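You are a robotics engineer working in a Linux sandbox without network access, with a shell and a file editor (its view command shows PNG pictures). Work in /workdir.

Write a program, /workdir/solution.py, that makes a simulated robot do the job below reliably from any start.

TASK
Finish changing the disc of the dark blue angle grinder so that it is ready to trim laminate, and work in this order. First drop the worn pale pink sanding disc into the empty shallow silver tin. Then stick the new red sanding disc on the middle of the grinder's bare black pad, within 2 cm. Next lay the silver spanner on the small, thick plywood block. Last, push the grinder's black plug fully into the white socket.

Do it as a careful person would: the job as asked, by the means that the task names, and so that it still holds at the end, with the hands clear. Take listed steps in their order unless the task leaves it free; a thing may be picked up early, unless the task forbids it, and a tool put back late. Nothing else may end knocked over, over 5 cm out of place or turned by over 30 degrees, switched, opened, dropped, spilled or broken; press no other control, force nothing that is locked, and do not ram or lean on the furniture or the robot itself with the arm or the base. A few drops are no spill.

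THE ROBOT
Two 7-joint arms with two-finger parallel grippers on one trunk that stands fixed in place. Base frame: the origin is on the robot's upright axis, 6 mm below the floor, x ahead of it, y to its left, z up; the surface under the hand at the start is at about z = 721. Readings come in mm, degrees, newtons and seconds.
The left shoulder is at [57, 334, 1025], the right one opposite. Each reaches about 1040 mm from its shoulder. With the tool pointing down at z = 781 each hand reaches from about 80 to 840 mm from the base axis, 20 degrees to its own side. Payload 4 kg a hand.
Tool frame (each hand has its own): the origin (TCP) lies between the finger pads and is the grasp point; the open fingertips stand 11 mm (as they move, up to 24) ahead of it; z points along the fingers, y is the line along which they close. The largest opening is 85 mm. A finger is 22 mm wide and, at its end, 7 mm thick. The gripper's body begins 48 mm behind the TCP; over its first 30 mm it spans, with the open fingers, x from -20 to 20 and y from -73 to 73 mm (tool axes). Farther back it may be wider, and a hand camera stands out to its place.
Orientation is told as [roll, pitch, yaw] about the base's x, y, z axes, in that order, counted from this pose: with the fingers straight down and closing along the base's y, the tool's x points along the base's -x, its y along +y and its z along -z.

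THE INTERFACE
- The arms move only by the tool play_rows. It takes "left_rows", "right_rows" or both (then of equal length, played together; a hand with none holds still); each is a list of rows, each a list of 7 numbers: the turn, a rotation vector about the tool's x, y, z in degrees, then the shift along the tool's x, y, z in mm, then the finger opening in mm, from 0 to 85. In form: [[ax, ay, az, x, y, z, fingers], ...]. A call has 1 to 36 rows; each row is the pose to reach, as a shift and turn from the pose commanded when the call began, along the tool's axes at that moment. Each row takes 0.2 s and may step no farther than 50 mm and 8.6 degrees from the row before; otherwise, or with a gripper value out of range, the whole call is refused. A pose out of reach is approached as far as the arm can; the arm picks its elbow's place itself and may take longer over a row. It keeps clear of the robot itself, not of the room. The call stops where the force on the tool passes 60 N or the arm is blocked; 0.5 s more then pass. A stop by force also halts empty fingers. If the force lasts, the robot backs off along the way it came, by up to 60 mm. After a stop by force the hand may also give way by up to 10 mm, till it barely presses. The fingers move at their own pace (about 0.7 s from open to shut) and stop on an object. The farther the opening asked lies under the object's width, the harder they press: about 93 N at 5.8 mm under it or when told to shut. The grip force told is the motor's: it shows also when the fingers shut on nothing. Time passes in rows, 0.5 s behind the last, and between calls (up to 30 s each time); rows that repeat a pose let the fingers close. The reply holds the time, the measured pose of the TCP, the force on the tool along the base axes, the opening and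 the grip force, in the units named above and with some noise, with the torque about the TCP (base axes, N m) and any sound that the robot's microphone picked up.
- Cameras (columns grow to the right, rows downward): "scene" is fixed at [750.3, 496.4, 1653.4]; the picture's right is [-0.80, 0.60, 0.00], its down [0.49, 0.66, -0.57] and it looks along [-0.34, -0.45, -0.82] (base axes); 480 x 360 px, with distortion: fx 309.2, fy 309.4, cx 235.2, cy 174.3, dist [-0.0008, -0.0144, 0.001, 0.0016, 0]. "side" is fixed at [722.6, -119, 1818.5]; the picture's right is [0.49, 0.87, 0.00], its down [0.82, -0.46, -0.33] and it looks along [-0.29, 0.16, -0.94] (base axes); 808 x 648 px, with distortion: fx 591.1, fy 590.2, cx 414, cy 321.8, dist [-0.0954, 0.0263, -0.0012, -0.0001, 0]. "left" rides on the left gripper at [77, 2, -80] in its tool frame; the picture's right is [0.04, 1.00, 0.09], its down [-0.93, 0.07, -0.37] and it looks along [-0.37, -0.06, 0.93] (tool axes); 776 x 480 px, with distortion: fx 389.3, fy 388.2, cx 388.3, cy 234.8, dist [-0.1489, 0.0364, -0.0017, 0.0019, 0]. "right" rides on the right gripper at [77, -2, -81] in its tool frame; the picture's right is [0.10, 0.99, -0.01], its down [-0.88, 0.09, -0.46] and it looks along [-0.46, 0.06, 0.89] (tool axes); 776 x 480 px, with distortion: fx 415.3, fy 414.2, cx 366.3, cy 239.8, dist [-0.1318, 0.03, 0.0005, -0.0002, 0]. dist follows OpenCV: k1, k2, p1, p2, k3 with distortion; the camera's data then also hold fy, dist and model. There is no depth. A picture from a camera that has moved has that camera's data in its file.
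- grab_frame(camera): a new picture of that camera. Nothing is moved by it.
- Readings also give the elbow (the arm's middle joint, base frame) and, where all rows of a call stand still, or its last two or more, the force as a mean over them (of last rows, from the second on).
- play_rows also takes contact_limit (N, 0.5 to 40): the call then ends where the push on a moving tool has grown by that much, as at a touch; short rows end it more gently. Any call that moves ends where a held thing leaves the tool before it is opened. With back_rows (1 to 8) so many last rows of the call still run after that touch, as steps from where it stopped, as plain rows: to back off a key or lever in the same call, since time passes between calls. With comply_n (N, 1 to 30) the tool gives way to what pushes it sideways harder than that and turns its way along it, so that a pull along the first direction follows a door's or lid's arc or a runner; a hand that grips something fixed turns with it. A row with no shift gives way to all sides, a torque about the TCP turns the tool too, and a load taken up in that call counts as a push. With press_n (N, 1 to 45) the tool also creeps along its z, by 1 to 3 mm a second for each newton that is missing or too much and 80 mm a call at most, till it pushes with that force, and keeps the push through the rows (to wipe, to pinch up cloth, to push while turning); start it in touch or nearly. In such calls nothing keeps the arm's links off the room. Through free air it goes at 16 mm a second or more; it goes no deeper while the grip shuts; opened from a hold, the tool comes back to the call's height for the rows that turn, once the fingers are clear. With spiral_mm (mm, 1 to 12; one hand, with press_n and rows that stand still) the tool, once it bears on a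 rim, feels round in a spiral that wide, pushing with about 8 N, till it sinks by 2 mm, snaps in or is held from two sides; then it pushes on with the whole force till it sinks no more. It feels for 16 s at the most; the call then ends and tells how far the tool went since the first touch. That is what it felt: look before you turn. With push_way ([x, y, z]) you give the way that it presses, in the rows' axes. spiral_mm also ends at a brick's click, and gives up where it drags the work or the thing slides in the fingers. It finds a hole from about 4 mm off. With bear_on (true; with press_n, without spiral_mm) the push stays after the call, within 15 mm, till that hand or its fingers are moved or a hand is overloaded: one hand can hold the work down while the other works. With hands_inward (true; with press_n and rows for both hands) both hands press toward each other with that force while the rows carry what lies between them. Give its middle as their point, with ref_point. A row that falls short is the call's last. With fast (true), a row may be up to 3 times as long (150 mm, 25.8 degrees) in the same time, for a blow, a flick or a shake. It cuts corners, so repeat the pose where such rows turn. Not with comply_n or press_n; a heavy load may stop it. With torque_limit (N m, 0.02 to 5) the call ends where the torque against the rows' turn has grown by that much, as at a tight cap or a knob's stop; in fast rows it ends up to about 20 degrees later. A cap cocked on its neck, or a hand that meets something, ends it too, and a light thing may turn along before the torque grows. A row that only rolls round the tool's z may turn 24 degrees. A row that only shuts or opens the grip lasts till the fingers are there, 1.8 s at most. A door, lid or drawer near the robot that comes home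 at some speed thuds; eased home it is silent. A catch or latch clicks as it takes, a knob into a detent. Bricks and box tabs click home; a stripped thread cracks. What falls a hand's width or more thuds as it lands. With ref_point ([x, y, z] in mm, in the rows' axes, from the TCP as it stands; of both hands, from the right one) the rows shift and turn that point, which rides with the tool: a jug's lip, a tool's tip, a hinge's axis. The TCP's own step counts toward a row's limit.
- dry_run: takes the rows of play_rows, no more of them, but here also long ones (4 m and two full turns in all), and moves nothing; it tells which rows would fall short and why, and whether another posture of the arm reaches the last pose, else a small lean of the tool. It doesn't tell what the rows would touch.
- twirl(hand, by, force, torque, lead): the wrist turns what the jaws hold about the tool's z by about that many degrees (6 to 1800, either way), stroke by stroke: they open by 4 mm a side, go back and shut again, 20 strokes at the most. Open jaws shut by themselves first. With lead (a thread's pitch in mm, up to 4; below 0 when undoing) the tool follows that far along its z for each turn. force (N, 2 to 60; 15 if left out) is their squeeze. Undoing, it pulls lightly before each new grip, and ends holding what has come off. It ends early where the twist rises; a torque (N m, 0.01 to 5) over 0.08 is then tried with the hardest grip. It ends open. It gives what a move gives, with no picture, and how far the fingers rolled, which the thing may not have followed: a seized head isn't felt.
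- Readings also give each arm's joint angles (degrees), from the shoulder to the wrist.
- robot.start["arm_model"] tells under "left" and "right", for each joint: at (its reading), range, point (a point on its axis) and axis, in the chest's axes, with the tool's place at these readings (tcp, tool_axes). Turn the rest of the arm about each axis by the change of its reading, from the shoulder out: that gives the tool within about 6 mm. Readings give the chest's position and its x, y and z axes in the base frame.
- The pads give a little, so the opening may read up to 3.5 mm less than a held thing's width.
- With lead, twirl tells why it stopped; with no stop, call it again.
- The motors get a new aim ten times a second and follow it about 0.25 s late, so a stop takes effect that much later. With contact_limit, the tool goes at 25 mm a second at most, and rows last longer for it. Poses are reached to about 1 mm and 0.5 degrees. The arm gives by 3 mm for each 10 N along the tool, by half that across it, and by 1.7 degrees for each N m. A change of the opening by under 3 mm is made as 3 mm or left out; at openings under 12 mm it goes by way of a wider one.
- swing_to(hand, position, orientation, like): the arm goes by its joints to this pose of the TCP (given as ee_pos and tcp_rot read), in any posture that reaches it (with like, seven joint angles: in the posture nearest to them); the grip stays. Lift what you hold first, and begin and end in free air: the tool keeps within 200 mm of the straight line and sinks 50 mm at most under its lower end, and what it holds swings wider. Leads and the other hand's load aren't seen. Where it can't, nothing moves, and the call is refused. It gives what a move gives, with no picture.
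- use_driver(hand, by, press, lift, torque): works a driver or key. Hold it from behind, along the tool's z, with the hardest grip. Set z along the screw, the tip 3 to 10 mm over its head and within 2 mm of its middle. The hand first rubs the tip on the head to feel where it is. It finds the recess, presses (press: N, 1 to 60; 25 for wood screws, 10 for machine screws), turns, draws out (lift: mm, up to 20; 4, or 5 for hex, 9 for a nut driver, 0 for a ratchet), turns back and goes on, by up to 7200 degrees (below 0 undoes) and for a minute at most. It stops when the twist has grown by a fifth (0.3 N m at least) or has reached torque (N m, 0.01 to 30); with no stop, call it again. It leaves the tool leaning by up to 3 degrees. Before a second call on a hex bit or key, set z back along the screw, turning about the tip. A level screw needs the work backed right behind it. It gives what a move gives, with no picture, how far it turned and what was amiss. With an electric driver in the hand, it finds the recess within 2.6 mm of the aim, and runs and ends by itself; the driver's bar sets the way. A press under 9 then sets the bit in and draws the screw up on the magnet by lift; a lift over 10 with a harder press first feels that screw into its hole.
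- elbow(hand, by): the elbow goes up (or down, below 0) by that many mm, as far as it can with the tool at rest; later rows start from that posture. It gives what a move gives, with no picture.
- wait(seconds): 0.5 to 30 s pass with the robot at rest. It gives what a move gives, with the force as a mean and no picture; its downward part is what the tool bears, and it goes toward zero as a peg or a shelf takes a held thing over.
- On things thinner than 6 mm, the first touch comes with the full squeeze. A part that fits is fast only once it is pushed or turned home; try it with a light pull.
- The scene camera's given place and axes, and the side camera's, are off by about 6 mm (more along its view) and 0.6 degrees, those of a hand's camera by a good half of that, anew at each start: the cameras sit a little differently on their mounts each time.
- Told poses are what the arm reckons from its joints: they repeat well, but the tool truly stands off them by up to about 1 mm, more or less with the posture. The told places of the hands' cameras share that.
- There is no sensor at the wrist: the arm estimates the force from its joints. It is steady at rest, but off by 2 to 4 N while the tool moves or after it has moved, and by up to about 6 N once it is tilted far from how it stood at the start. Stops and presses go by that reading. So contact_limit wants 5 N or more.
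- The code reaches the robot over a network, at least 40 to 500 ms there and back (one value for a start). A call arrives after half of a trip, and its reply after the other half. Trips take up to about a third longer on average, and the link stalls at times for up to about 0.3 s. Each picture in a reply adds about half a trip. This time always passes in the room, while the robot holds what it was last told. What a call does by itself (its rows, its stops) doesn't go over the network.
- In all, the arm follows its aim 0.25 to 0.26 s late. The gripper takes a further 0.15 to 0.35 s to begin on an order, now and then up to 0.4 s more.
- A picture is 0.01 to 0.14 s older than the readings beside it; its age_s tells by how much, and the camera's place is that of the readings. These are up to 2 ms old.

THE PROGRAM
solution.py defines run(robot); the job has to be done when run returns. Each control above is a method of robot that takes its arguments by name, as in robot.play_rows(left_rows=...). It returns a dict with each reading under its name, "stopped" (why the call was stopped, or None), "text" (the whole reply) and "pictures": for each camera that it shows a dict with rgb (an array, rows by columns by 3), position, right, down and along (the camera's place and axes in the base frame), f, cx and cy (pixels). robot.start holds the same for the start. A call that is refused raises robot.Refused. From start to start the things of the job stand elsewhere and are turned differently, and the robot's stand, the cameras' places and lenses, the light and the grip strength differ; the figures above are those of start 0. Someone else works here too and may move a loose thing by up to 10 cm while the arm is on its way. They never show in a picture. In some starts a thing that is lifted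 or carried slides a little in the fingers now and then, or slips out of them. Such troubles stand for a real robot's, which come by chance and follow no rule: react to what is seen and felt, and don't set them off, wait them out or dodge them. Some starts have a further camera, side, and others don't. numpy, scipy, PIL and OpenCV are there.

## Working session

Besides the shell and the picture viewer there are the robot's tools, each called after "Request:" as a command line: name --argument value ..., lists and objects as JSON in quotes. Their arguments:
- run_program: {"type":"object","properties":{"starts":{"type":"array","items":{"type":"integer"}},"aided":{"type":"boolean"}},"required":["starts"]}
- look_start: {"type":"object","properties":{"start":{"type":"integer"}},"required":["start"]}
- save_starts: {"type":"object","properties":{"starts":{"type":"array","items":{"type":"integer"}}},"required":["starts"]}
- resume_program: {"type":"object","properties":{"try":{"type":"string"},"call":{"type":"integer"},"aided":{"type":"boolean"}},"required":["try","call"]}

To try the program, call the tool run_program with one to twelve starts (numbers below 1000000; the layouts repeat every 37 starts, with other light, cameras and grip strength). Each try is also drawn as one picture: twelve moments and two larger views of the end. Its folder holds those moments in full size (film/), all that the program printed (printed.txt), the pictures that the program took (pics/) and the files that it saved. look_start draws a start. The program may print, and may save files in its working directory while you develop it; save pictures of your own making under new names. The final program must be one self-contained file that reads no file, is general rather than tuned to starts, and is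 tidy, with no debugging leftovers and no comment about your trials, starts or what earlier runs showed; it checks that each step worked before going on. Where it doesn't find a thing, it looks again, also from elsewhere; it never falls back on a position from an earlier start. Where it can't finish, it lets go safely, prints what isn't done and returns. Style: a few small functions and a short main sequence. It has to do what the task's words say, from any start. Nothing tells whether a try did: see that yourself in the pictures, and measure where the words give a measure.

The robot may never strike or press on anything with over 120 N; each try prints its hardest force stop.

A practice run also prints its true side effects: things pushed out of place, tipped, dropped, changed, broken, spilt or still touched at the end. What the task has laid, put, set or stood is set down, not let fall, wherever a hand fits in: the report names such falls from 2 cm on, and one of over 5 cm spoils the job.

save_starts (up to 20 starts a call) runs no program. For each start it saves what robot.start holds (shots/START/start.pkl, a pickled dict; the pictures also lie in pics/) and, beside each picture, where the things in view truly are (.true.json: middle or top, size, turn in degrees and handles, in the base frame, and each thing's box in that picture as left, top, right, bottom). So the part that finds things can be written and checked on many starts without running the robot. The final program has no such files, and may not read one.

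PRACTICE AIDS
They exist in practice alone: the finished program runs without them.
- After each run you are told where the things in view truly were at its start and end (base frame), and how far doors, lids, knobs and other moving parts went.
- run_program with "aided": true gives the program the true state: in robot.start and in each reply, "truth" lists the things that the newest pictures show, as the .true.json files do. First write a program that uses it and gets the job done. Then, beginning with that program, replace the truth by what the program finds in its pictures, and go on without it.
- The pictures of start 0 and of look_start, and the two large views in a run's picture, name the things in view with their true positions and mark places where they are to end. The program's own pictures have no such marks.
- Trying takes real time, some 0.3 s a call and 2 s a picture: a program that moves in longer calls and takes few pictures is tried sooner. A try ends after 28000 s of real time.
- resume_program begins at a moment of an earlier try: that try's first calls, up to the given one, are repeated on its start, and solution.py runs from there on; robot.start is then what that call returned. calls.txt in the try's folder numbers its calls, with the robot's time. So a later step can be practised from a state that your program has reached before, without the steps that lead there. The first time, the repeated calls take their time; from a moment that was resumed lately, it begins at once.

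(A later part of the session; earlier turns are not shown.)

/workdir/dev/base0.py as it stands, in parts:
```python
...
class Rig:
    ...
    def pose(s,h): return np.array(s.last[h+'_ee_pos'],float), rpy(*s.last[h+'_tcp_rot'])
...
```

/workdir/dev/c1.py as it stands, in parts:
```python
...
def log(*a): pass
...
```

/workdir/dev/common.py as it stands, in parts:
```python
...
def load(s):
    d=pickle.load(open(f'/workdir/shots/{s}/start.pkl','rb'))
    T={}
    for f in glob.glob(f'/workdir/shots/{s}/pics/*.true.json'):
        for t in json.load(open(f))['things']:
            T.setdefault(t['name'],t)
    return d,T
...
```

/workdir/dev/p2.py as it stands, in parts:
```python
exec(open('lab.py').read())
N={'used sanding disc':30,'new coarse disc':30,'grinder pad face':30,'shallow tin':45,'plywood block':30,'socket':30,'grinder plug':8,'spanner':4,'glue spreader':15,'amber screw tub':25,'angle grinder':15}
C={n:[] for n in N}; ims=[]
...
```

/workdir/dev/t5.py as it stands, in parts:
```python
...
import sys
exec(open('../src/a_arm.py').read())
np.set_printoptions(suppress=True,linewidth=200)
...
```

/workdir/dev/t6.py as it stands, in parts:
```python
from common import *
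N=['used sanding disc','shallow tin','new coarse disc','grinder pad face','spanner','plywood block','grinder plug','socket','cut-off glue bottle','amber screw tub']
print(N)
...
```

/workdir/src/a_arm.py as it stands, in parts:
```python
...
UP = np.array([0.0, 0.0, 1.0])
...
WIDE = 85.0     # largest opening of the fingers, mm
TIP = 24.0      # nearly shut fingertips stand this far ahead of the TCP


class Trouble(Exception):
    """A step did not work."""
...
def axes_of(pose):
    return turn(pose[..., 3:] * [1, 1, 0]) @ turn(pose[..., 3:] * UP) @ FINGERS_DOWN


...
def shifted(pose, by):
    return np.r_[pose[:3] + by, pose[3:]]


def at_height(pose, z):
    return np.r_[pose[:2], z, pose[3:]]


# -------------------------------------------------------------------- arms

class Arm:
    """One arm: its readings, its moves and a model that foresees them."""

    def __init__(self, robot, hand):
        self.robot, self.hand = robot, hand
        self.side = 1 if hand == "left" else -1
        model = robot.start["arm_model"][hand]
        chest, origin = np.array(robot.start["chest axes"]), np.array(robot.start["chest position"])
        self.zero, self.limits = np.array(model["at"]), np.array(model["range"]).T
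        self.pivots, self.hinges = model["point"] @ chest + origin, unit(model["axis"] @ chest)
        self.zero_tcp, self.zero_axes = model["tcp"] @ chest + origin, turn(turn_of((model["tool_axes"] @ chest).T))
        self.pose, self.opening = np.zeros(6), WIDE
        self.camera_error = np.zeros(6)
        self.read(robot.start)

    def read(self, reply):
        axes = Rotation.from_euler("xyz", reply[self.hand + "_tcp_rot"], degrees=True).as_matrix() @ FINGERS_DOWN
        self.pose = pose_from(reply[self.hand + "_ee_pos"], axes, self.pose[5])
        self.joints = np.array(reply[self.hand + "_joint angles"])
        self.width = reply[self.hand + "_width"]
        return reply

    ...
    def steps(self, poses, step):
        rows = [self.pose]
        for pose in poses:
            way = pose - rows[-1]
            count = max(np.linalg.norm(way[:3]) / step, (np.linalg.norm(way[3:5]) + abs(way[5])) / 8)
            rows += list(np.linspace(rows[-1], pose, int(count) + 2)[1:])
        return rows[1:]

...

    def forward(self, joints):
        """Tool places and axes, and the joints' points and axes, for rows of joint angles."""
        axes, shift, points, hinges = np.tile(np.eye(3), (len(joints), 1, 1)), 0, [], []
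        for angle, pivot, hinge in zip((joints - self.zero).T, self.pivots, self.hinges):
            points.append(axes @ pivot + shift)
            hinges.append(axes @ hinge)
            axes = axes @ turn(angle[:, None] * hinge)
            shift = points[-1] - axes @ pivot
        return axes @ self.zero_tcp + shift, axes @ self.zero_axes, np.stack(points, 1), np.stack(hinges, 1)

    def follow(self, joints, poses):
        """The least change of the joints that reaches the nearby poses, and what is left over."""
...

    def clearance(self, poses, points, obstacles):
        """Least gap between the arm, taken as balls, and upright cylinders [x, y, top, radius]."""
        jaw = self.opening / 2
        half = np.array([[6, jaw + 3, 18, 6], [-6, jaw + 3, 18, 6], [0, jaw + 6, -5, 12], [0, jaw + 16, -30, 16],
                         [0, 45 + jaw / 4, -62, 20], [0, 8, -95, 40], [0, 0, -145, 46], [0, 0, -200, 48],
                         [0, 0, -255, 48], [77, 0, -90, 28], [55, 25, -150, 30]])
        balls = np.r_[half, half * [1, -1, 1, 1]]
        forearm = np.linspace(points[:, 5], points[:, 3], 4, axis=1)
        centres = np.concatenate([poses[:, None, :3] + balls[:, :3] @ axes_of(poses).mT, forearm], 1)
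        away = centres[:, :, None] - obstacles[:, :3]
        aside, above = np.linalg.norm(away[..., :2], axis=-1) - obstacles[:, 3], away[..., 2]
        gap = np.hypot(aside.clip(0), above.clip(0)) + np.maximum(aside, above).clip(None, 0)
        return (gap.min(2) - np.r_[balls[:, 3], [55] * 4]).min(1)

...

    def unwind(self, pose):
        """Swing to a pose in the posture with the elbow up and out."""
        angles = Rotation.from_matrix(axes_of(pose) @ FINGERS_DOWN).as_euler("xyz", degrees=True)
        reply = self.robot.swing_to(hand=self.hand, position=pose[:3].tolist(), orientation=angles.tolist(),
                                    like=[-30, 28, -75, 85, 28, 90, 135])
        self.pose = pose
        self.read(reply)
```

View /tmp/a.png

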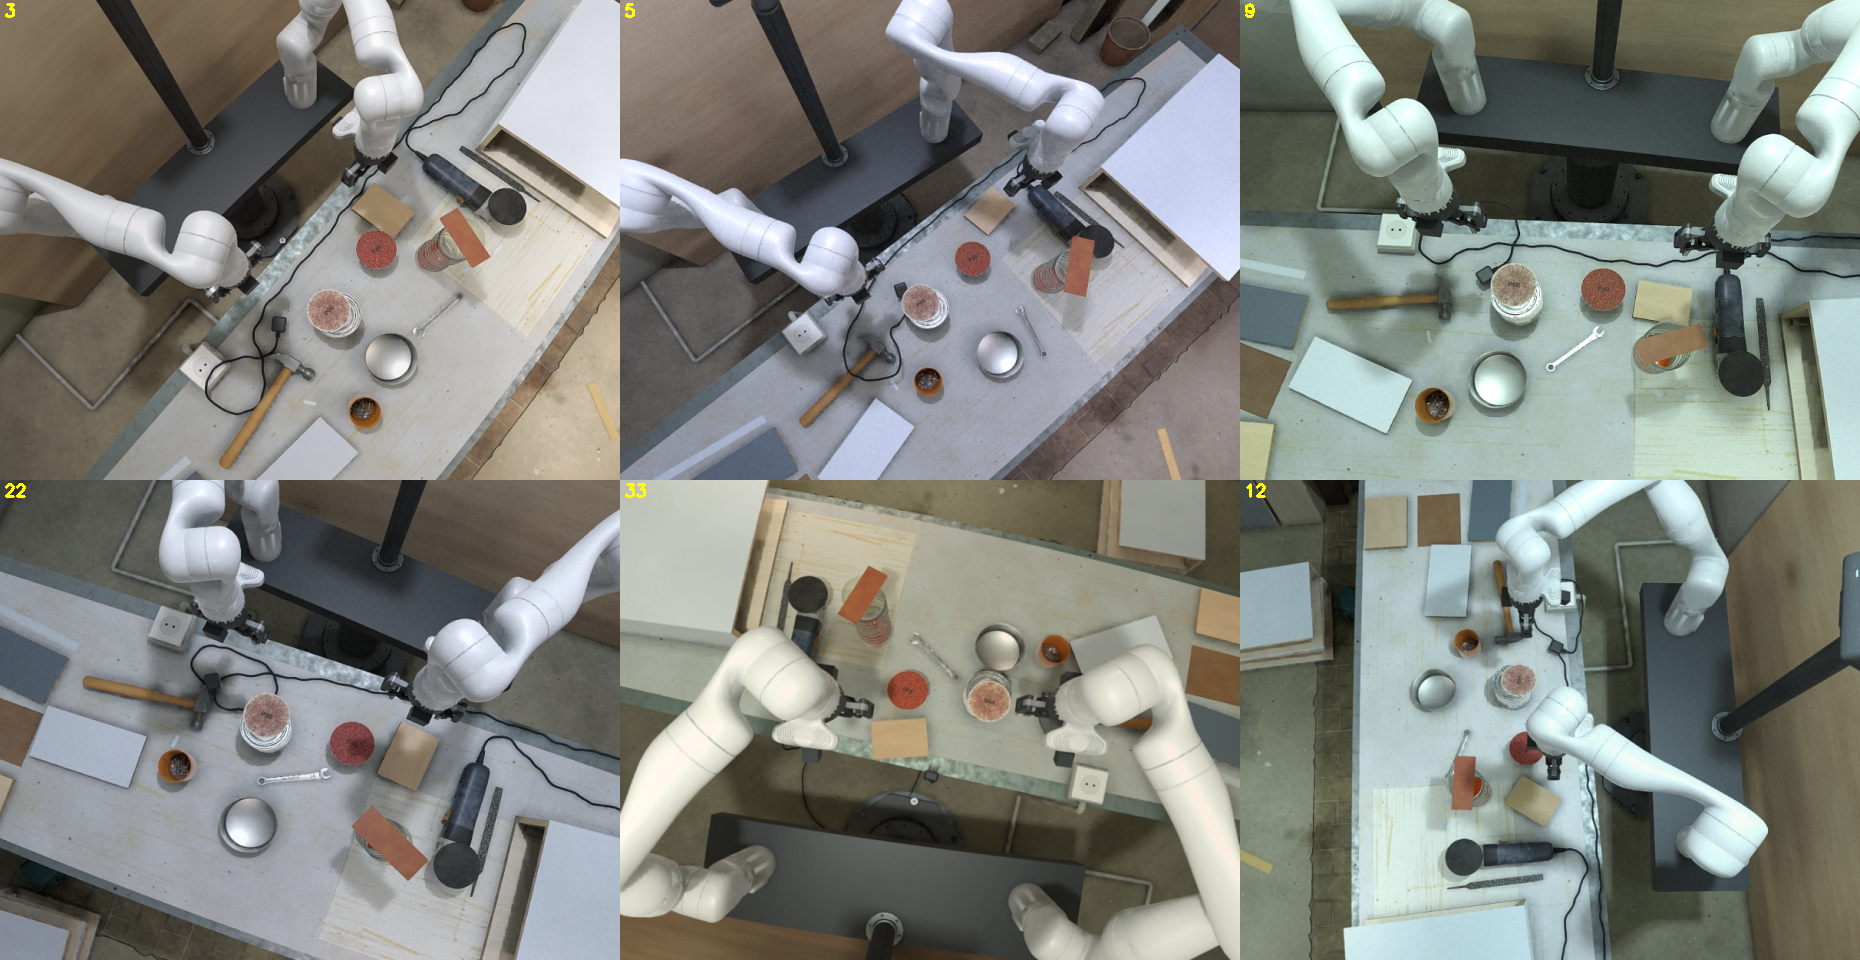

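```bash
cd /workdir/runs && for r in 005 006 007 008; do echo == $r; cut -c1-200 ${r}_start0/printed.txt | tail -32; done; cat ../dev/aux0.py | tail -12
```

```text
== 005
right t=1.6 to [ 450. -400. 1100.] err [-0.1 -0.5  0.1] 0.3 w 85.2 0.0 F [0.8, -0.1, -0.1] q [-54.0, 21.3, -63.4, 82.3, 18.7, 87.8, 171.7] el [140.0, -455.0, 1418.8] 
refused [-38.  87. -54.  44. -29. 115. 104.] it found no way there; nothing moved
refused [-37.  86. -51.  44. -32. 116. 105.] it found no way there; nothing moved
refused [-38.  88. -59.  44. -26. 114. 102.] it found no way there; nothing moved
refused [-40.  92. -71.  44. -16. 112.  96.] it found no way there; nothing moved
refused [-40.  92. -71.  44. -16. 112.  96.] it found no way there; nothing moved
refused [-40.  93. -74.  44. -14. 112.  95.] it found no way there; nothing moved
refused [ -40.  103. -104.   44.   10.  111.   80.] it found no way there; nothing moved
refused [ -38.   87.  -56.   44.  152. -115.  -77.] it found no way there; nothing moved
refused [ -39.  106. -112.   44.   16.  111.   77.] it found no way there; nothing moved
refused [ -38.  107. -118.   44.   20.  112.   74.] it found no way there; nothing moved
Traceback (most recent call last):
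  File "solution.py", line 89, in run
    g.move('right',[450,-400,1100]); swing(g,'right',p+[0,0,100],R,K); g.move('right',p,R)
                                     ~~~~~^^^^^^^^^^^^^^^^^^^^^^^^^^^
  File "solution.py", line 75, in swing
    raise RuntimeError
RuntimeError
== 006
right t=3.3 to [ 560. -480. 1000.] err [-0.7  0.2 -0.6] 0.2 w 85.2 0.0 F [-0.3, -0.2, -0.7] q [-34.0, 34.6, -31.0, 72.2, 17.2, 77.9, 93.8] el [252.0, -467.0, 1372.8] 
right t=6.6 to [ 560. -400.  900.] err [ 0.4 -0.1  0. ] 0.2 w 85.2 0.0 F [0.4, -1.3, 0.7] q [-12.7, 34.7, -7.5, 86.8, 5.0, 59.0, 3.8] el [292.1, -388.0, 1371.1] 
right t=10.0 to [ 560. -330.  860.] err [-0.5 -0.5  0.7] 0.3 w 85.2 0.1 F [-1.0, 0.0, -0.3] q [-23.5, 47.3, -2.8, 85.6, -37.6, 69.1, -47.7] el [341.1, -457.9, 1310.1] 
left t=13.8 to [ 388.3  -82.2 1097.2] err [-0.5  0.2 -0.1] 0.2 w 30.0 0.0 F [1.4, 3.2, 1.1] q [33.2, 35.4, -40.6, 55.0, 22.2, 96.3, 14.5] el [264.9, 203.9, 1370.0] 
left t=16.8 to [388.3 -82.2 997.2] err [ 0.8 -0.1 -0.2] 0.4 w 30.0 0.0 F [1.2, 2.3, -1.4] q [76.9, 47.3, -14.4, 101.9, 84.3, 94.3, -59.7] el [135.0, 31.0, 1312.0] 
left t=18.2 to [388.3 -82.2 847.2] err [-0.3 -0.9  0. ] 0.2 w 30.0 0.0 F [0.9, 1.8, 0.4] q [78.2, 66.2, -12.6, 98.9, 87.4, 92.5, -75.4] el [144.1, -44.7, 1196.0] 
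left t=20.7 to [444.6 -72.3 837.1] err [ 0.2  0.2 -1. ] 0.4 w 30.0 0.0 F [-0.7, 1.0, -2.6] q [72.9, 66.8, -9.6, 99.3, 92.9, 87.8, -75.1] el [179.1, -38.1, 1190.9] 
left t=24.0 to [444.8 -72.1 836.1] err [-0.1  0.1  0.5] 0.1 w 3.6 82.6 F [0.3, 1.6, -3.0] q [72.9, 66.7, -9.7, 99.4, 92.9, 87.7, -75.0] el [178.9, -37.1, 1192.0] 
    used sanding disc [501.0, -61.0, 842.0] [95.0, 95.0, 1.0] yaw 98.0 tilt 10 [833.0, 851.0]
    wood stain tin [522.0, -55.0, 778.0] [103.0, 103.0, 113.0] yaw 97.0 tilt 0 [721.0, 834.0]
left t=25.8 to [444.7 -72.  886.6] err [-0.6  0.4  0.6] 0.1 w 3.6 82.8 F [1.0, 1.3, -4.7] q [72.6, 60.0, -10.3, 101.8, 91.7, 87.8, -70.8] el [173.8, -15.0, 1236.1] 
    used sanding disc [501.0, -61.0, 893.0] [95.0, 95.0, 1.0] yaw 98.0 tilt 10 [883.0, 902.0]
    wood stain tin [522.0, -55.0, 778.0] [103.0, 103.0, 113.0] yaw 97.0 tilt 0 [721.0, 834.0]
left t=28.4 to [678.8 -32.7 946. ] err [ 0.  -0.1 -0.4] 0.6 w 3.6 82.7 F [1.0, 2.2, -0.6] q [31.9, 47.3, -24.3, 75.1, 72.6, 55.3, -7.6] el [323.9, 173.0, 1312.0] 
    used sanding disc [729.0, -23.0, 918.0] [95.0, 95.0, 1.0] yaw 98.0 tilt 25 [896.0, 939.0]
left t=30.0 to [688.6 -30.9 821. ] err [0.8 0.3 0.6] 0.1 w 4.0 83.2 F [0.0, 2.5, 0.9] q [34.2, 58.0, -18.5, 77.5, 83.2, 48.6, -22.6] el [357.0, 134.8, 1249.1] 
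    used sanding disc [739.0, -20.0, 793.0] [95.0, 95.0, 1.0] yaw 98.0 tilt 24 [772.0, 815.0]
left t=32.9 to [689.4 -30.6 821.6] err [-0.5  0.3 -0.5] 0.4 w 30.0 0.1 F [0.7, 1.9, -1.2] q [34.4, 58.1, -18.4, 77.5, 83.3, 48.9, -22.8] el [356.8, 133.0, 1248.9] 
idth: 85.2
right_grasp_force: 0.0
right_joint angles: [-23.5, 47.4, -2.8, 85.5, -37.5, 69.1, -47.6]
right_elbow: [342.0, -457.9, 1310.0]
left joints allow a turn about the tool's z of: [190.0, -250.0]
chest position: [0.2, -0.0, 1024.8]
chest axes: [[1.0, 0.0, 0.0], [0.0, 1.0, 0.0], [0.0, 0.0, 1.0]]
    used sanding disc [747.0, -19.0, 801.0] [95.0, 95.0, 1.0] yaw 99.0 tilt 29 [776.0, 826.0]
    shallow tin [728.0, -24.0, 746.0] [123.0, 120.0, 49.0] yaw -179.0 tilt 0 [721.0, 770.0]
left t=34.3 to [678.8 -32.7 916. ] err [-0.2 -0.2  0.2] 0.2 w 30.0 0.1 F [0.4, 2.7, -1.4] q [33.0, 49.5, -22.3, 76.2, 74.4, 53.8, -11.1] el [329.8, 161.0, 1300.0] 
    used sanding disc [739.0, -21.0, 898.0] [95.0, 95.0, 1.0] yaw 98.0 tilt 26 [875.0, 920.0]
    shallow tin [728.0, -24.0, 746.0] [123.0, 120.0, 49.0] yaw -179.0 tilt 0 [721.0, 770.0]
== 007
right t=2.8 to [ 520. -450. 1100.] err [-0.8  1.3  0.5] 0.0 w 85.2 0.0 F [-1.1, 0.6, 0.5] q [-44.6, 31.5, -56.6, 67.2, 25.9, 93.7, 174.2] el [207.9, -486.9, 1386.0] 
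left t=6.6 to [ 396.7  -90.5 1085. ] err [-0.4 -1.  -1.2] 0.2 w 30.0 0.0 F [-0.8, 2.6, 0.2] q [34.5, 37.0, -38.7, 54.0, 22.2, 95.3, 10.1] el [269.8, 194.0, 1363.0] 
left t=9.9 to [396.6 -90.5 994.6] err [-0.1  0.   1.5] 0.2 w 30.0 0.1 F [0.4, 3.7, 1.0] q [79.4, 52.3, -9.7, 94.9, 82.7, 97.8, -58.7] el [125.8, 4.2, 1282.9] 
left t=11.5 to [396.6 -90.5 844.6] err [ 0.4  0.6 -0.7] 0.2 w 30.0 0.1 F [1.8, 1.4, -0.1] q [80.1, 70.9, -8.5, 89.8, 83.5, 95.4, -71.9] el [134.1, -60.1, 1163.9] 
left t=13.1 to [444.9 -77.6 844.6] err [-0.   0.2 -0.1] 0.5 w 30.0 0.0 F [0.5, 1.0, -2.0] q [75.9, 70.3, -6.0, 91.2, 87.3, 91.7, -71.2] el [162.1, -53.1, 1167.2] 
left t=15.4 to [444.9 -77.4 844.5] err [-0.4 -0.1  0. ] 0.0 w 1.2 85.0 F [0.4, 0.9, -2.4] q [75.9, 70.3, -6.1, 91.2, 87.3, 91.7, -71.2] el [162.1, -53.1, 1167.2] 
    used sanding disc [503.0, -62.0, 839.0] [95.0, 95.0, 1.0] yaw 97.0 tilt 5 [834.0, 844.0]
    wood stain tin [522.0, -55.0, 778.0] [103.0, 103.0, 113.0] yaw 97.0 tilt 0 [721.0, 834.0]
left t=17.0 to [444.5 -77.5 894.5] err [0.6 0.5 0.9] 0.0 w 1.2 84.9 F [-0.1, 2.4, -3.4] q [75.2, 63.8, -7.2, 94.1, 87.3, 92.6, -67.7] el [162.0, -33.1, 1211.0] 
    used sanding disc [507.0, -61.0, 890.0] [95.0, 95.0, 1.0] yaw 96.0 tilt 5 [884.0, 895.0]
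    wood stain tin [522.0, -55.0, 778.0] [103.0, 103.0, 113.0] yaw 97.0 tilt 0 [721.0, 834.0]
left t=19.8 to [708.7 -29.2 946. ] err [-0.3 -0.9 -1.1] 0.5 w 1.2 84.9 F [0.3, 3.0, 0.9] q [27.2, 55.5, -31.8, 50.5, 55.7, 69.0, 15.3] el [369.9, 178.2, 1266.0] 
left t=21.2 to [708.7 -29.2 831. ] err [-0.8 -0.2  0.7] 0.4 w 1.2 85.3 F [2.3, 1.6, -0.8] q [27.0, 62.3, -29.3, 57.3, 60.6, 59.4, 6.2] el [393.1, 167.1, 1222.8] 
    used sanding disc [739.0, -21.0, 776.0] [95.0, 95.0, 1.0] yaw 101.0 tilt 60 [728.0, 823.0]
left t=23.1 to [707.9 -29.4 831.7] err [ 0.   0.3 -0.2] 0.1 w 30.0 0.1 F [2.3, 1.5, -0.6] q [27.0, 62.3, -29.3, 57.3, 60.5, 59.4, 6.3] el [393.1, 167.1, 1222.8] 
    used sanding disc [722.0, -26.0, 726.0] [95.0, 95.0, 1.0] yaw 96.0 tilt 0 [725.0, 726.0]
    shallow tin [728.0, -24.0, 746.0] [123.0, 120.0, 49.0] yaw -179.0 tilt 0 [721.0, 770.0]
left t=24.5 to [679.7 -36.9 946. ] err [-0.2  0.4  0. ] 0.2 w 30.0 0.1 F [1.1, 1.7, 0.0] q [28.3, 52.9, -31.4, 55.6, 55.2, 68.7, 11.6] el [356.8, 176.9, 1281.1] 
left t=26.8 to [382.9  58.9 988. ] err [ 0.  -0.6 -0.8] 0.4 w 30.0 0.0 F [3.4, 2.2, 0.3] q [88.3, 46.1, 11.5, 106.2, 59.5, 86.2, -61.1] el [74.0, 25.8, 1315.1] 
left t=28.1 to [382.8  58.9 955.7] err [-0.   0.1 -0.5] 0.4 w 42.8 0.0 F [0.5, 2.4, -0.6] q [87.9, 50.4, 11.1, 105.6, 58.6, 84.7, -64.2] el [77.1, 5.0, 1291.8] 
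left t=29.6 to [382.8  58.9 805.7] err [ 0.3 -0.4  0.1] 0.4 w 42.8 0.0 F [0.3, 2.4, 0.7] q [87.2, 70.5, 9.9, 99.4, 57.3, 77.6, -76.1] el [85.0, -66.2, 1164.0] 
left t=31.2 to [423.8  87.5 805.7] err [0.5 0.6 0.1] 0.2 w 42.8 0.1 F [0.1, 1.0, -0.7] q [83.4, 70.0, 12.7, 104.0, 62.6, 71.8, -78.7] el [110.8, -63.2, 1168.0] 
left t=33.7 to [424.3  88.1 805.8] err [-0.2 -0.4  0.2] 0.2 w 1.2 85.3 F [0.1, 1.1, -0.5] q [83.5, 69.9, 12.7, 104.0, 62.6, 71.8, -78.8] el [111.1, -61.9, 1168.0] 
    new coarse disc [475.0, 124.0, 795.0] [95.0, 95.0, 1.0] yaw 97.0 tilt 10 [782.0, 807.0]
    small wax polish tin [473.0, 122.0, 754.0] [68.0, 68.0, 66.0] yaw 97.0 tilt 0 [721.0, 787.0]
left t=35.3 to [424.1  87.7 856. ] err [-0.3  0.3 -0.4] 0.1 w 1.2 84.6 F [1.0, 2.6, -3.1] q [83.7, 62.9, 13.2, 107.2, 63.0, 73.4, -75.3] el [106.1, -43.0, 1215.0] 
    new coarse disc [474.0, 123.0, 844.0] [95.0, 95.0, 1.0] yaw 97.0 tilt 10 [832.0, 857.0]
    small wax polish tin [473.0, 122.0, 754.0] [68.0, 68.0, 66.0] yaw 97.0 tilt 0 [721.0, 787.0]
== 008
left t=37.5 to [ 430.   80. 1050.] err [-0.2  0.5  1.1] 0.3 w 1.2 85.0 F [0.5, 0.4, -1.4] q [75.7, 26.0, 8.9, 102.9, 55.5, 78.5, -38.3] el [111.0, 152.1, 1403.0] 
left t=39.6 to [ 480.  200. 1150.] err [-0.2 -0.8 -0.3] 0.1 w 1.2 85.1 F [1.4, -0.3, -1.8] q [52.2, -3.1, 18.0, 100.6, 28.8, 59.0, 36.2] el [51.9, 350.1, 1445.1] 
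left t=41.7 to [ 540.  440. 1150.] err [ 0.6 -0.6  0.4] 0.2 w 1.2 84.7 F [0.2, 1.6, -0.1] q [86.8, -30.1, 79.4, 94.2, 24.7, 56.9, 98.5] el [59.0, 536.2, 1392.0] 
    new coarse disc [575.0, 432.0, 1099.0] [95.0, 95.0, 1.0] yaw 58.0 tilt 55 [1046.0, 1152.0]
left t=44.1 to [561.1 436.5 922.9] err [0.  1.1 0.7] 0.4 w 1.2 85.0 F [0.0, 1.1, -0.4] q [106.3, -36.5, 126.5, 130.0, 39.6, -12.3, 99.1] el [143.9, 562.0, 1365.9] 
left t=45.3 to [561.1 436.5 877.9] err [-0.1 -0.3 -0.7] 0.4 w 1.2 85.2 F [0.5, 1.3, -1.1] q [108.2, -55.0, 138.6, 137.0, 40.6, -41.3, 119.8] el [182.9, 649.9, 1269.2] 
    new coarse disc [616.0, 422.0, 850.0] [95.0, 95.0, 1.0] yaw 49.0 tilt 25 [822.0, 879.0]
left t=46.8 to [561.1 436.5 863.9] err [-0.3  0.6  0.1] 0.3 w 1.2 85.1 F [0.0, 1.6, 1.3] q [109.2, -57.7, 140.5, 137.1, 40.2, -44.0, 122.1] el [192.0, 659.1, 1252.9] 
    new coarse disc [616.0, 423.0, 838.0] [95.0, 95.0, 1.0] yaw 49.0 tilt 25 [810.0, 865.0]
left t=48.6 to [560.8 437.1 864. ] err [-0.1  0.  -0.1] 0.1 w 14.0 0.1 F [0.2, 1.7, 0.9] q [109.2, -57.7, 140.5, 137.1, 40.2, -43.9, 122.1] el [192.1, 657.8, 1252.9] 
    new coarse disc [615.0, 424.0, 835.0] [95.0, 95.0, 1.0] yaw 49.0 tilt 21 [811.0, 858.0]
left t=50.2 to [560.3 436.7 858.2] err [ 0.1  0.3 -0.4] 0.4 w 14.0 0.2 F [0.5, 2.4, -1.5] q [109.5, -58.5, 141.1, 136.9, 40.5, -44.2, 123.1] el [195.0, 661.2, 1248.0] 
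    new coarse disc [614.0, 423.0, 832.0] [95.0, 95.0, 1.0] yaw 49.0 tilt 18 [812.0, 852.0]
left t=51.6 to [557.5 437.4 847. ] err [ 0.4 -0.8  0.3] 0.4 w 14.0 0.1 F [0.9, 2.3, 1.0] q [110.1, -60.4, 142.5, 137.3, 40.2, -46.2, 124.9] el [201.1, 665.9, 1235.9] 
    new coarse disc [613.0, 424.0, 827.0] [95.0, 95.0, 1.0] yaw 48.0 tilt 11 [814.0, 840.0]
left t=53.1 to [556.  437.8 835.5] err [ 0.  -0.   1.3] 0.2 w 14.0 0.0 F [-1.0, 2.0, 1.9] q [109.5, -62.7, 143.2, 136.7, 41.7, -46.5, 125.8] el [200.0, 675.0, 1221.1] 
    new coarse disc [613.0, 424.0, 822.0] [95.0, 95.0, 1.0] yaw 47.0 tilt 5 [816.0, 829.0]
left t=54.1 to [531.9 444.3 836.8] err [-0.2  0.4 -1.4] 0.2 w 14.0 0.0 F [1.3, 1.7, -1.3] q [106.2, -62.6, 144.9, 139.1, 45.4, -47.0, 125.9] el [180.0, 681.9, 1221.9] 
    new coarse disc [612.0, 424.0, 818.0] [95.0, 95.0, 1.0] yaw 47.0 tilt 0 [817.0, 819.0]
    grinder pad face [615.0, 422.0, 817.0] [99.0, 99.0] yaw 97.0 tilt None None

right_elbow: [207.7, -486.8, 1386.0]
left joints allow a turn about the tool's z of: [70.0, -360.0]
chest position: [0.2, -0.0, 1024.8]
chest axes: [[1.0, 0.0, 0.0], [0.0, 1.0, 0.0], [0.0, 0.0, 1.0]]
left t=55.8 to [531.7 444.7 935.4] err [ 0.5 -0.8  0.8] 0.4 w 14.0 0.1 F [-0.5, 1.9, -1.1] q [96.4, -36.0, 117.8, 132.5, 41.1, -8.3, 99.5] el [102.0, 570.0, 1367.8] 
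    new coarse disc [612.0, 424.0, 818.0] [95.0, 95.0, 1.0] yaw 47.0 tilt 0 [817.0, 819.0]
    grinder pad face [615.0, 422.0, 817.0] [99.0, 99.0] yaw 97.0 tilt None None
    R=Rot.from_matrix(Rw@Rc.T).as_matrix(); return np.array(campos)-R@tc,R
def say(g,*names):
    for n in names:
        t=g.truth.get(n,{}); print('   ',n,t.get('centre',t.get('top')),t.get('size'),'yaw',t.get('yaw'),'tilt',t.get('tilt'),t.get('foot_top_z'))
def trace(k,q,poses):
    p0,R0=[x[0] for x in k.fk(q)[:2]]; Q=[];E=[]
    for p,R in poses:
        a=Rot.from_matrix(R0.T@R).as_rotvec(); n=int(max(1,np.linalg.norm(p-p0)/15,np.linalg.norm(a)/0.05))+1
        for t in np.arange(1,n+1)/n:
            q,e=k.ik(p0+(p-p0)*t,R0@Rot.from_rotvec(a*t).as_matrix(),q,3); Q.append(q[0]); E.append(e[0])
        p0,R0=np.array(p,float),R
    return np.array(Q),np.array(E)
```

```bash
cd /workdir && python3 - <<'E'
s=open('src/a_arm.py').read()
a=s.index('    def clearance(');b=s.index('    def unwind(')
s=s[:a]+'''    def balls(self, poses, points, loaded=False):
        """Hand, camera, forearm and load as balls: their centres at each pose, and their radii."""
        jaw = self.width / 2
        half = np.array([[6, jaw + 3, 18, 6], [-6, jaw + 3, 18, 6], [0, jaw + 6, -5, 12], [0, jaw + 16, -30, 16],
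                         [0, 45 + jaw / 4, -62, 20], [0, 8, -95, 40], [55, 25, -150, 30]])
        balls = np.r_[half, half * [1, -1, 1, 1], [[0, 0, -145, 46], [0, 0, -200, 48], [0, 0, -255, 48], [77, 0, -90, 28]]]
        if loaded and self.load:
            balls = np.r_[balls, np.insert(self.load.outline()[::4], 3, 6, axis=1)]
        forearm = np.linspace(points[:, 5], points[:, 3], 4, axis=1)
        return (np.concatenate([poses[:, None, :3] + balls[:, :3] @ axes_of(poses).mT, forearm], 1),
                np.r_[balls[:, 3], [55] * 4])

    def posts(self):
        centres, radii = self.balls(self.pose[None], self.forward(self.joints[None])[2])
        return np.c_[centres[0, :, :2], centres[0, :, 2] - radii, centres[0, :, 2] + radii, radii].tolist()

    def rate(self, routes, posts):
        """What it costs to follow each route: more near posts and the joints' limits, infinite beyond."""
        joints, last = np.tile(self.joints, (len(routes), 1)), self.pose
        gap, play = np.inf, np.inf
        for leg, goal in enumerate(routes.swapaxes(0, 1)):
            count = int(np.abs((goal - last) / [35, 35, 35, 10, 10, 15]).max()) + 2
            for poses in np.linspace(last, goal, count)[1:]:
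                joints, points, miss = self.follow(joints, poses)
                centres, radii = self.balls(poses, points, 0 < leg < TRANSIT)
                gap = np.minimum(gap, (gaps(centres, posts) - radii[:, None]).min(1) + (10 if leg == 0 else -10 * (leg < TRANSIT)))
                room = np.c_[joints - self.limits[0], self.limits[1] - joints, joints[:, 1], joints[:, 3] - 15]
                play = np.minimum(play, room.min(1) - miss + 10 * (leg == 0))
            last = goal
        cost = ((20 - gap).clip(0) ** 2).sum(1) / 6 + 3 * (12 - play).clip(0)
        self.debug = gap, play  # log
        return np.where((gap.min(1) > -3) & (play > 1), cost, np.inf)

    def transits(self, goal, bench):
        """Ways to get above a goal: up, in toward the robot, across and out again."""
        for z, x in itertools.product((bench + 170, bench + 270, 1130), (np.inf, 530, 440)):
            start, end = (at_height(pose, max(pose[2], z)) for pose in (self.pose, goal))
            yield [start, np.r_[min(start[0], x), start[1:]], np.r_[min(end[0], x), end[1:]], end]

    def choose(self, options, posts, bench):
        """Of options (cost, poses) the cheapest that can be done, and the way to it."""
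        options, best = sorted(options, key=lambda option: option[0]), (np.inf,)
        while options and options[0][0] < best[0]:
            costs, routes = map(np.array, zip(*[(cost + way, transit + poses) for cost, poses in options[:20]
                                                for way, transit in enumerate(self.transits(poses[0], bench))]))
            costs = costs + self.rate(routes, posts)
            if costs.min() < best[0]:
                best = costs.min(), routes[costs.argmin()]
                note = "gap %.0f (%d) play %.0f" % (self.debug[0][costs.argmin()].min(), self.debug[0][costs.argmin()].argmin(), self.debug[1][costs.argmin()])  # log
            del options[:20]
        if best[0] == np.inf:
            raise Trouble(f"the {self.hand} arm has no free way there")
        log("choose", self.hand, best[1][TRANSIT].round(), "cost %.0f" % best[0], note)
        return best[1][:TRANSIT], best[1][TRANSIT:]

'''+s[b:]
s=s.replace('''TIP = 24.0      # nearly shut fingertips stand this far ahead of the TCP
''','''TIP = 24.0      # nearly shut fingertips stand this far ahead of the TCP
TRANSIT = 4     # so many legs of a route lead to above its goal
''')
s=s.replace('''def at_height(pose, z):
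    return np.r_[pose[:2], z, pose[3:]]
''','''def at_height(pose, z):
    return np.r_[pose[:2], z, pose[3:]]


def by_point(pose, point=TIP * UP):
    """The pose that has a point of the tool, such as its fingertips, where this one has the TCP."""
    return shifted(pose, -axes_of(pose) @ point)


def gaps(points, posts):
    """Distances from points to posts, which are upright cylinders [x, y, foot, top, radius]."""
    points, (x, y, foot, top, radius) = np.float32(points), np.float32(posts).T
    aside = np.sqrt((points[..., :1] - x) ** 2 + (points[..., 1:2] - y) ** 2) - radius
    above = np.maximum(points[..., 2:] - top, foot - points[..., 2:])
    return np.sqrt(aside.clip(0) ** 2 + above.clip(0) ** 2) + np.maximum(aside, above).clip(None, 0)
''')
s=s.replace("self.pose, self.opening = np.zeros(6), WIDE\n","self.pose, self.opening = np.zeros(6), WIDE\n        self.haven = None   # the last pose in free air\n        self.load = None    # the thing held, in the tool's frame\n")
s=s.replace('''    def forward(self''','''    def grip(self, opening):
        self.opening = opening
        self.play([self.pose] * 3)

    def touch(self, pose, force=6):
        """Creep toward a pose till the tool meets something; tell whether it did."""
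        return bool(self.play(self.steps([pose], 2), contact_limit=force)["stopped"])

    def press(self, force, rows, **options):
        down = (-UP @ axes_of(self.pose)).tolist()
        return self.play([self.pose] * rows, press_n=force, push_way=down, **options)

    def forward(self''')
open('src/a_arm.py','w').write(s)
E
cd dev; cat > t8.py <<'E'
from common import *
for s in range(40):
    d,T=load(s)
    if 'glue spreader' in T and 'cut-off glue bottle' in T:
        b=T['cut-off glue bottle']; g=T['glue spreader']; p=T['grinder pad face']
        print(s,b['size'],g['size'][:2],np.subtract(g['centre'],b['centre'])[:2],b['foot_top_z'],p['size'][0], T.get('angle grinder',{}).get('size'), T.get('laminate chip',{}).get('size'))
E
python3 t8.py
```

```text
0 [81.0, 79.0, 264.0] [133.0, 50.0] [0. 0.] [721.0, 986.0] 99.0 None None
1 [84.0, 82.0, 267.0] [121.0, 46.0] [0. 0.] [710.0, 977.0] 98.0 [287.0, 59.0, 68.0] None
2 [85.0, 83.0, 255.0] [120.0, 45.0] [0. 0.] [707.0, 962.0] 97.0 [285.0, 59.0, 68.0] None
3 [89.0, 87.0, 300.0] [129.0, 49.0] [0. 0.] [798.0, 1097.0] 110.0 [324.0, 67.0, 77.0] None
4 [78.0, 76.0, 247.0] [121.0, 46.0] [0. 0.] [702.0, 949.0] 97.0 [287.0, 59.0, 68.0] [28.0, 8.0, 1.0]
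5 [96.0, 93.0, 277.0] [145.0, 55.0] [0. 0.] [774.0, 1051.0] 108.0 [318.0, 65.0, 76.0] None
6 [79.0, 77.0, 246.0] [117.0, 44.0] [0. 0.] [725.0, 971.0] 100.0 [293.0, 60.0, 70.0] None
7 [79.0, 77.0, 236.0] [129.0, 49.0] [0. 0.] [704.0, 940.0] 96.0 None [27.0, 7.0, 1.0]
8 [85.0, 83.0, 299.0] [126.0, 48.0] [0. 0.] [766.0, 1065.0] 107.0 [315.0, 65.0, 75.0] None
9 [88.0, 86.0, 240.0] [118.0, 45.0] [0. 0.] [712.0, 951.0] 98.0 [290.0, 60.0, 69.0] None
10 [86.0, 84.0, 272.0] [126.0, 48.0] [0. 0.] [719.0, 991.0] 100.0 [293.0, 60.0, 70.0] None
11 [77.0, 75.0, 260.0] [125.0, 47.0] [0. 0.] [712.0, 972.0] 98.0 None [26.0, 7.0, 1.0]
12 [84.0, 82.0, 275.0] [127.0, 48.0] [0. 0.] [721.0, 996.0] 100.0 None [27.0, 7.0, 1.0]
13 [100.0, 97.0, 312.0] [151.0, 57.0] [0. 0.] [807.0, 1119.0] 112.0 None [31.0, 8.0, 1.0]
14 [86.0, 84.0, 267.0] [126.0, 48.0] [0. 0.] [726.0, 993.0] 101.0 [298.0, 61.0, 71.0] None
15 [84.0, 82.0, 236.0] [115.0, 43.0] [0. 0.] [693.0, 930.0] 97.0 [286.0, 59.0, 68.0] [31.0, 8.0, 1.0]
16 [77.0, 75.0, 247.0] [124.0, 47.0] [-1.  0.] [702.0, 949.0] 97.0 None [26.0, 7.0, 1.0]
17 [83.0, 81.0, 253.0] [118.0, 45.0] [0. 0.] [716.0, 969.0] 100.0 None None
18 [97.0, 95.0, 296.0] [134.0, 51.0] [0. 0.] [768.0, 1063.0] 107.0 None None
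19 [100.0, 98.0, 311.0] [143.0, 54.0] [0. 0.] [810.0, 1122.0] 112.0 None [34.0, 9.0, 1.0]
20 [77.0, 75.0, 247.0] [116.0, 44.0] [0. 0.] [707.0, 954.0] 98.0 [288.0, 59.0, 69.0] None
21 [76.0, 74.0, 262.0] [127.0, 48.0] [0. 0.] [701.0, 964.0] 97.0 [284.0, 58.0, 68.0] None
22 [87.0, 85.0, 295.0] [150.0, 57.0] [0. 0.] [801.0, 1095.0] 112.0 None None
23 [76.0, 74.0, 267.0] [117.0, 44.0] [0. 0.] [700.0, 967.0] 97.0 [284.0, 58.0, 68.0] None
24 [92.0, 90.0, 286.0] [150.0, 57.0] [0. 0.] [796.0, 1082.0] 110.0 None None
25 [88.0, 85.0, 267.0] [143.0, 54.0] [0. 0.] [776.0, 1043.0] 107.0 None [32.0, 8.0, 1.0]
26 [89.0, 86.0, 302.0] [139.0, 53.0] [0. 0.] [787.0, 1089.0] 108.0 [318.0, 65.0, 76.0] None
27 [76.0, 74.0, 259.0] [121.0, 46.0] [0. 0.] [706.0, 965.0] 98.0 None [28.0, 8.0, 1.0]
28 [81.0, 79.0, 253.0] [132.0, 50.0] [0. 0.] [708.0, 960.0] 98.0 [289.0, 60.0, 69.0] [29.0, 8.0, 1.0]
29 [85.0, 83.0, 281.0] [142.0, 54.0] [0. 0.] [779.0, 1060.0] 107.0 [316.0, 65.0, 75.0] None
30 [97.0, 94.0, 304.0] [148.0, 56.0] [0. 0.] [784.0, 1088.0] 110.0 None [30.0, 8.0, 1.0]
31 [81.0, 79.0, 241.0] [128.0, 48.0] [0. 0.] [710.0, 951.0] 98.0 [288.0, 59.0, 69.0] None
32 [79.0, 77.0, 246.0] [131.0, 50.0] [0. 0.] [686.0, 932.0] 96.0 [282.0, 58.0, 67.0] None
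33 [84.0, 82.0, 279.0] [119.0, 45.0] [0. 0.] [717.0, 996.0] 100.0 None [31.0, 8.0, 1.0]
34 [79.0, 77.0, 279.0] [132.0, 50.0] [0. 0.] [717.0, 996.0] 101.0 None [28.0, 7.0, 1.0]
35 [94.0, 91.0, 264.0] [135.0, 51.0] [0. 0.] [782.0, 1046.0] 110.0 [323.0, 66.0, 77.0] None
37 [81.0, 79.0, 264.0] [133.0, 50.0] [0. 0.] [721.0, 986.0] 99.0 None None
38 [84.0, 82.0, 267.0] [121.0, 46.0] [0. 0.] [710.0, 977.0] 98.0 [287.0, 59.0, 68.0] None
```

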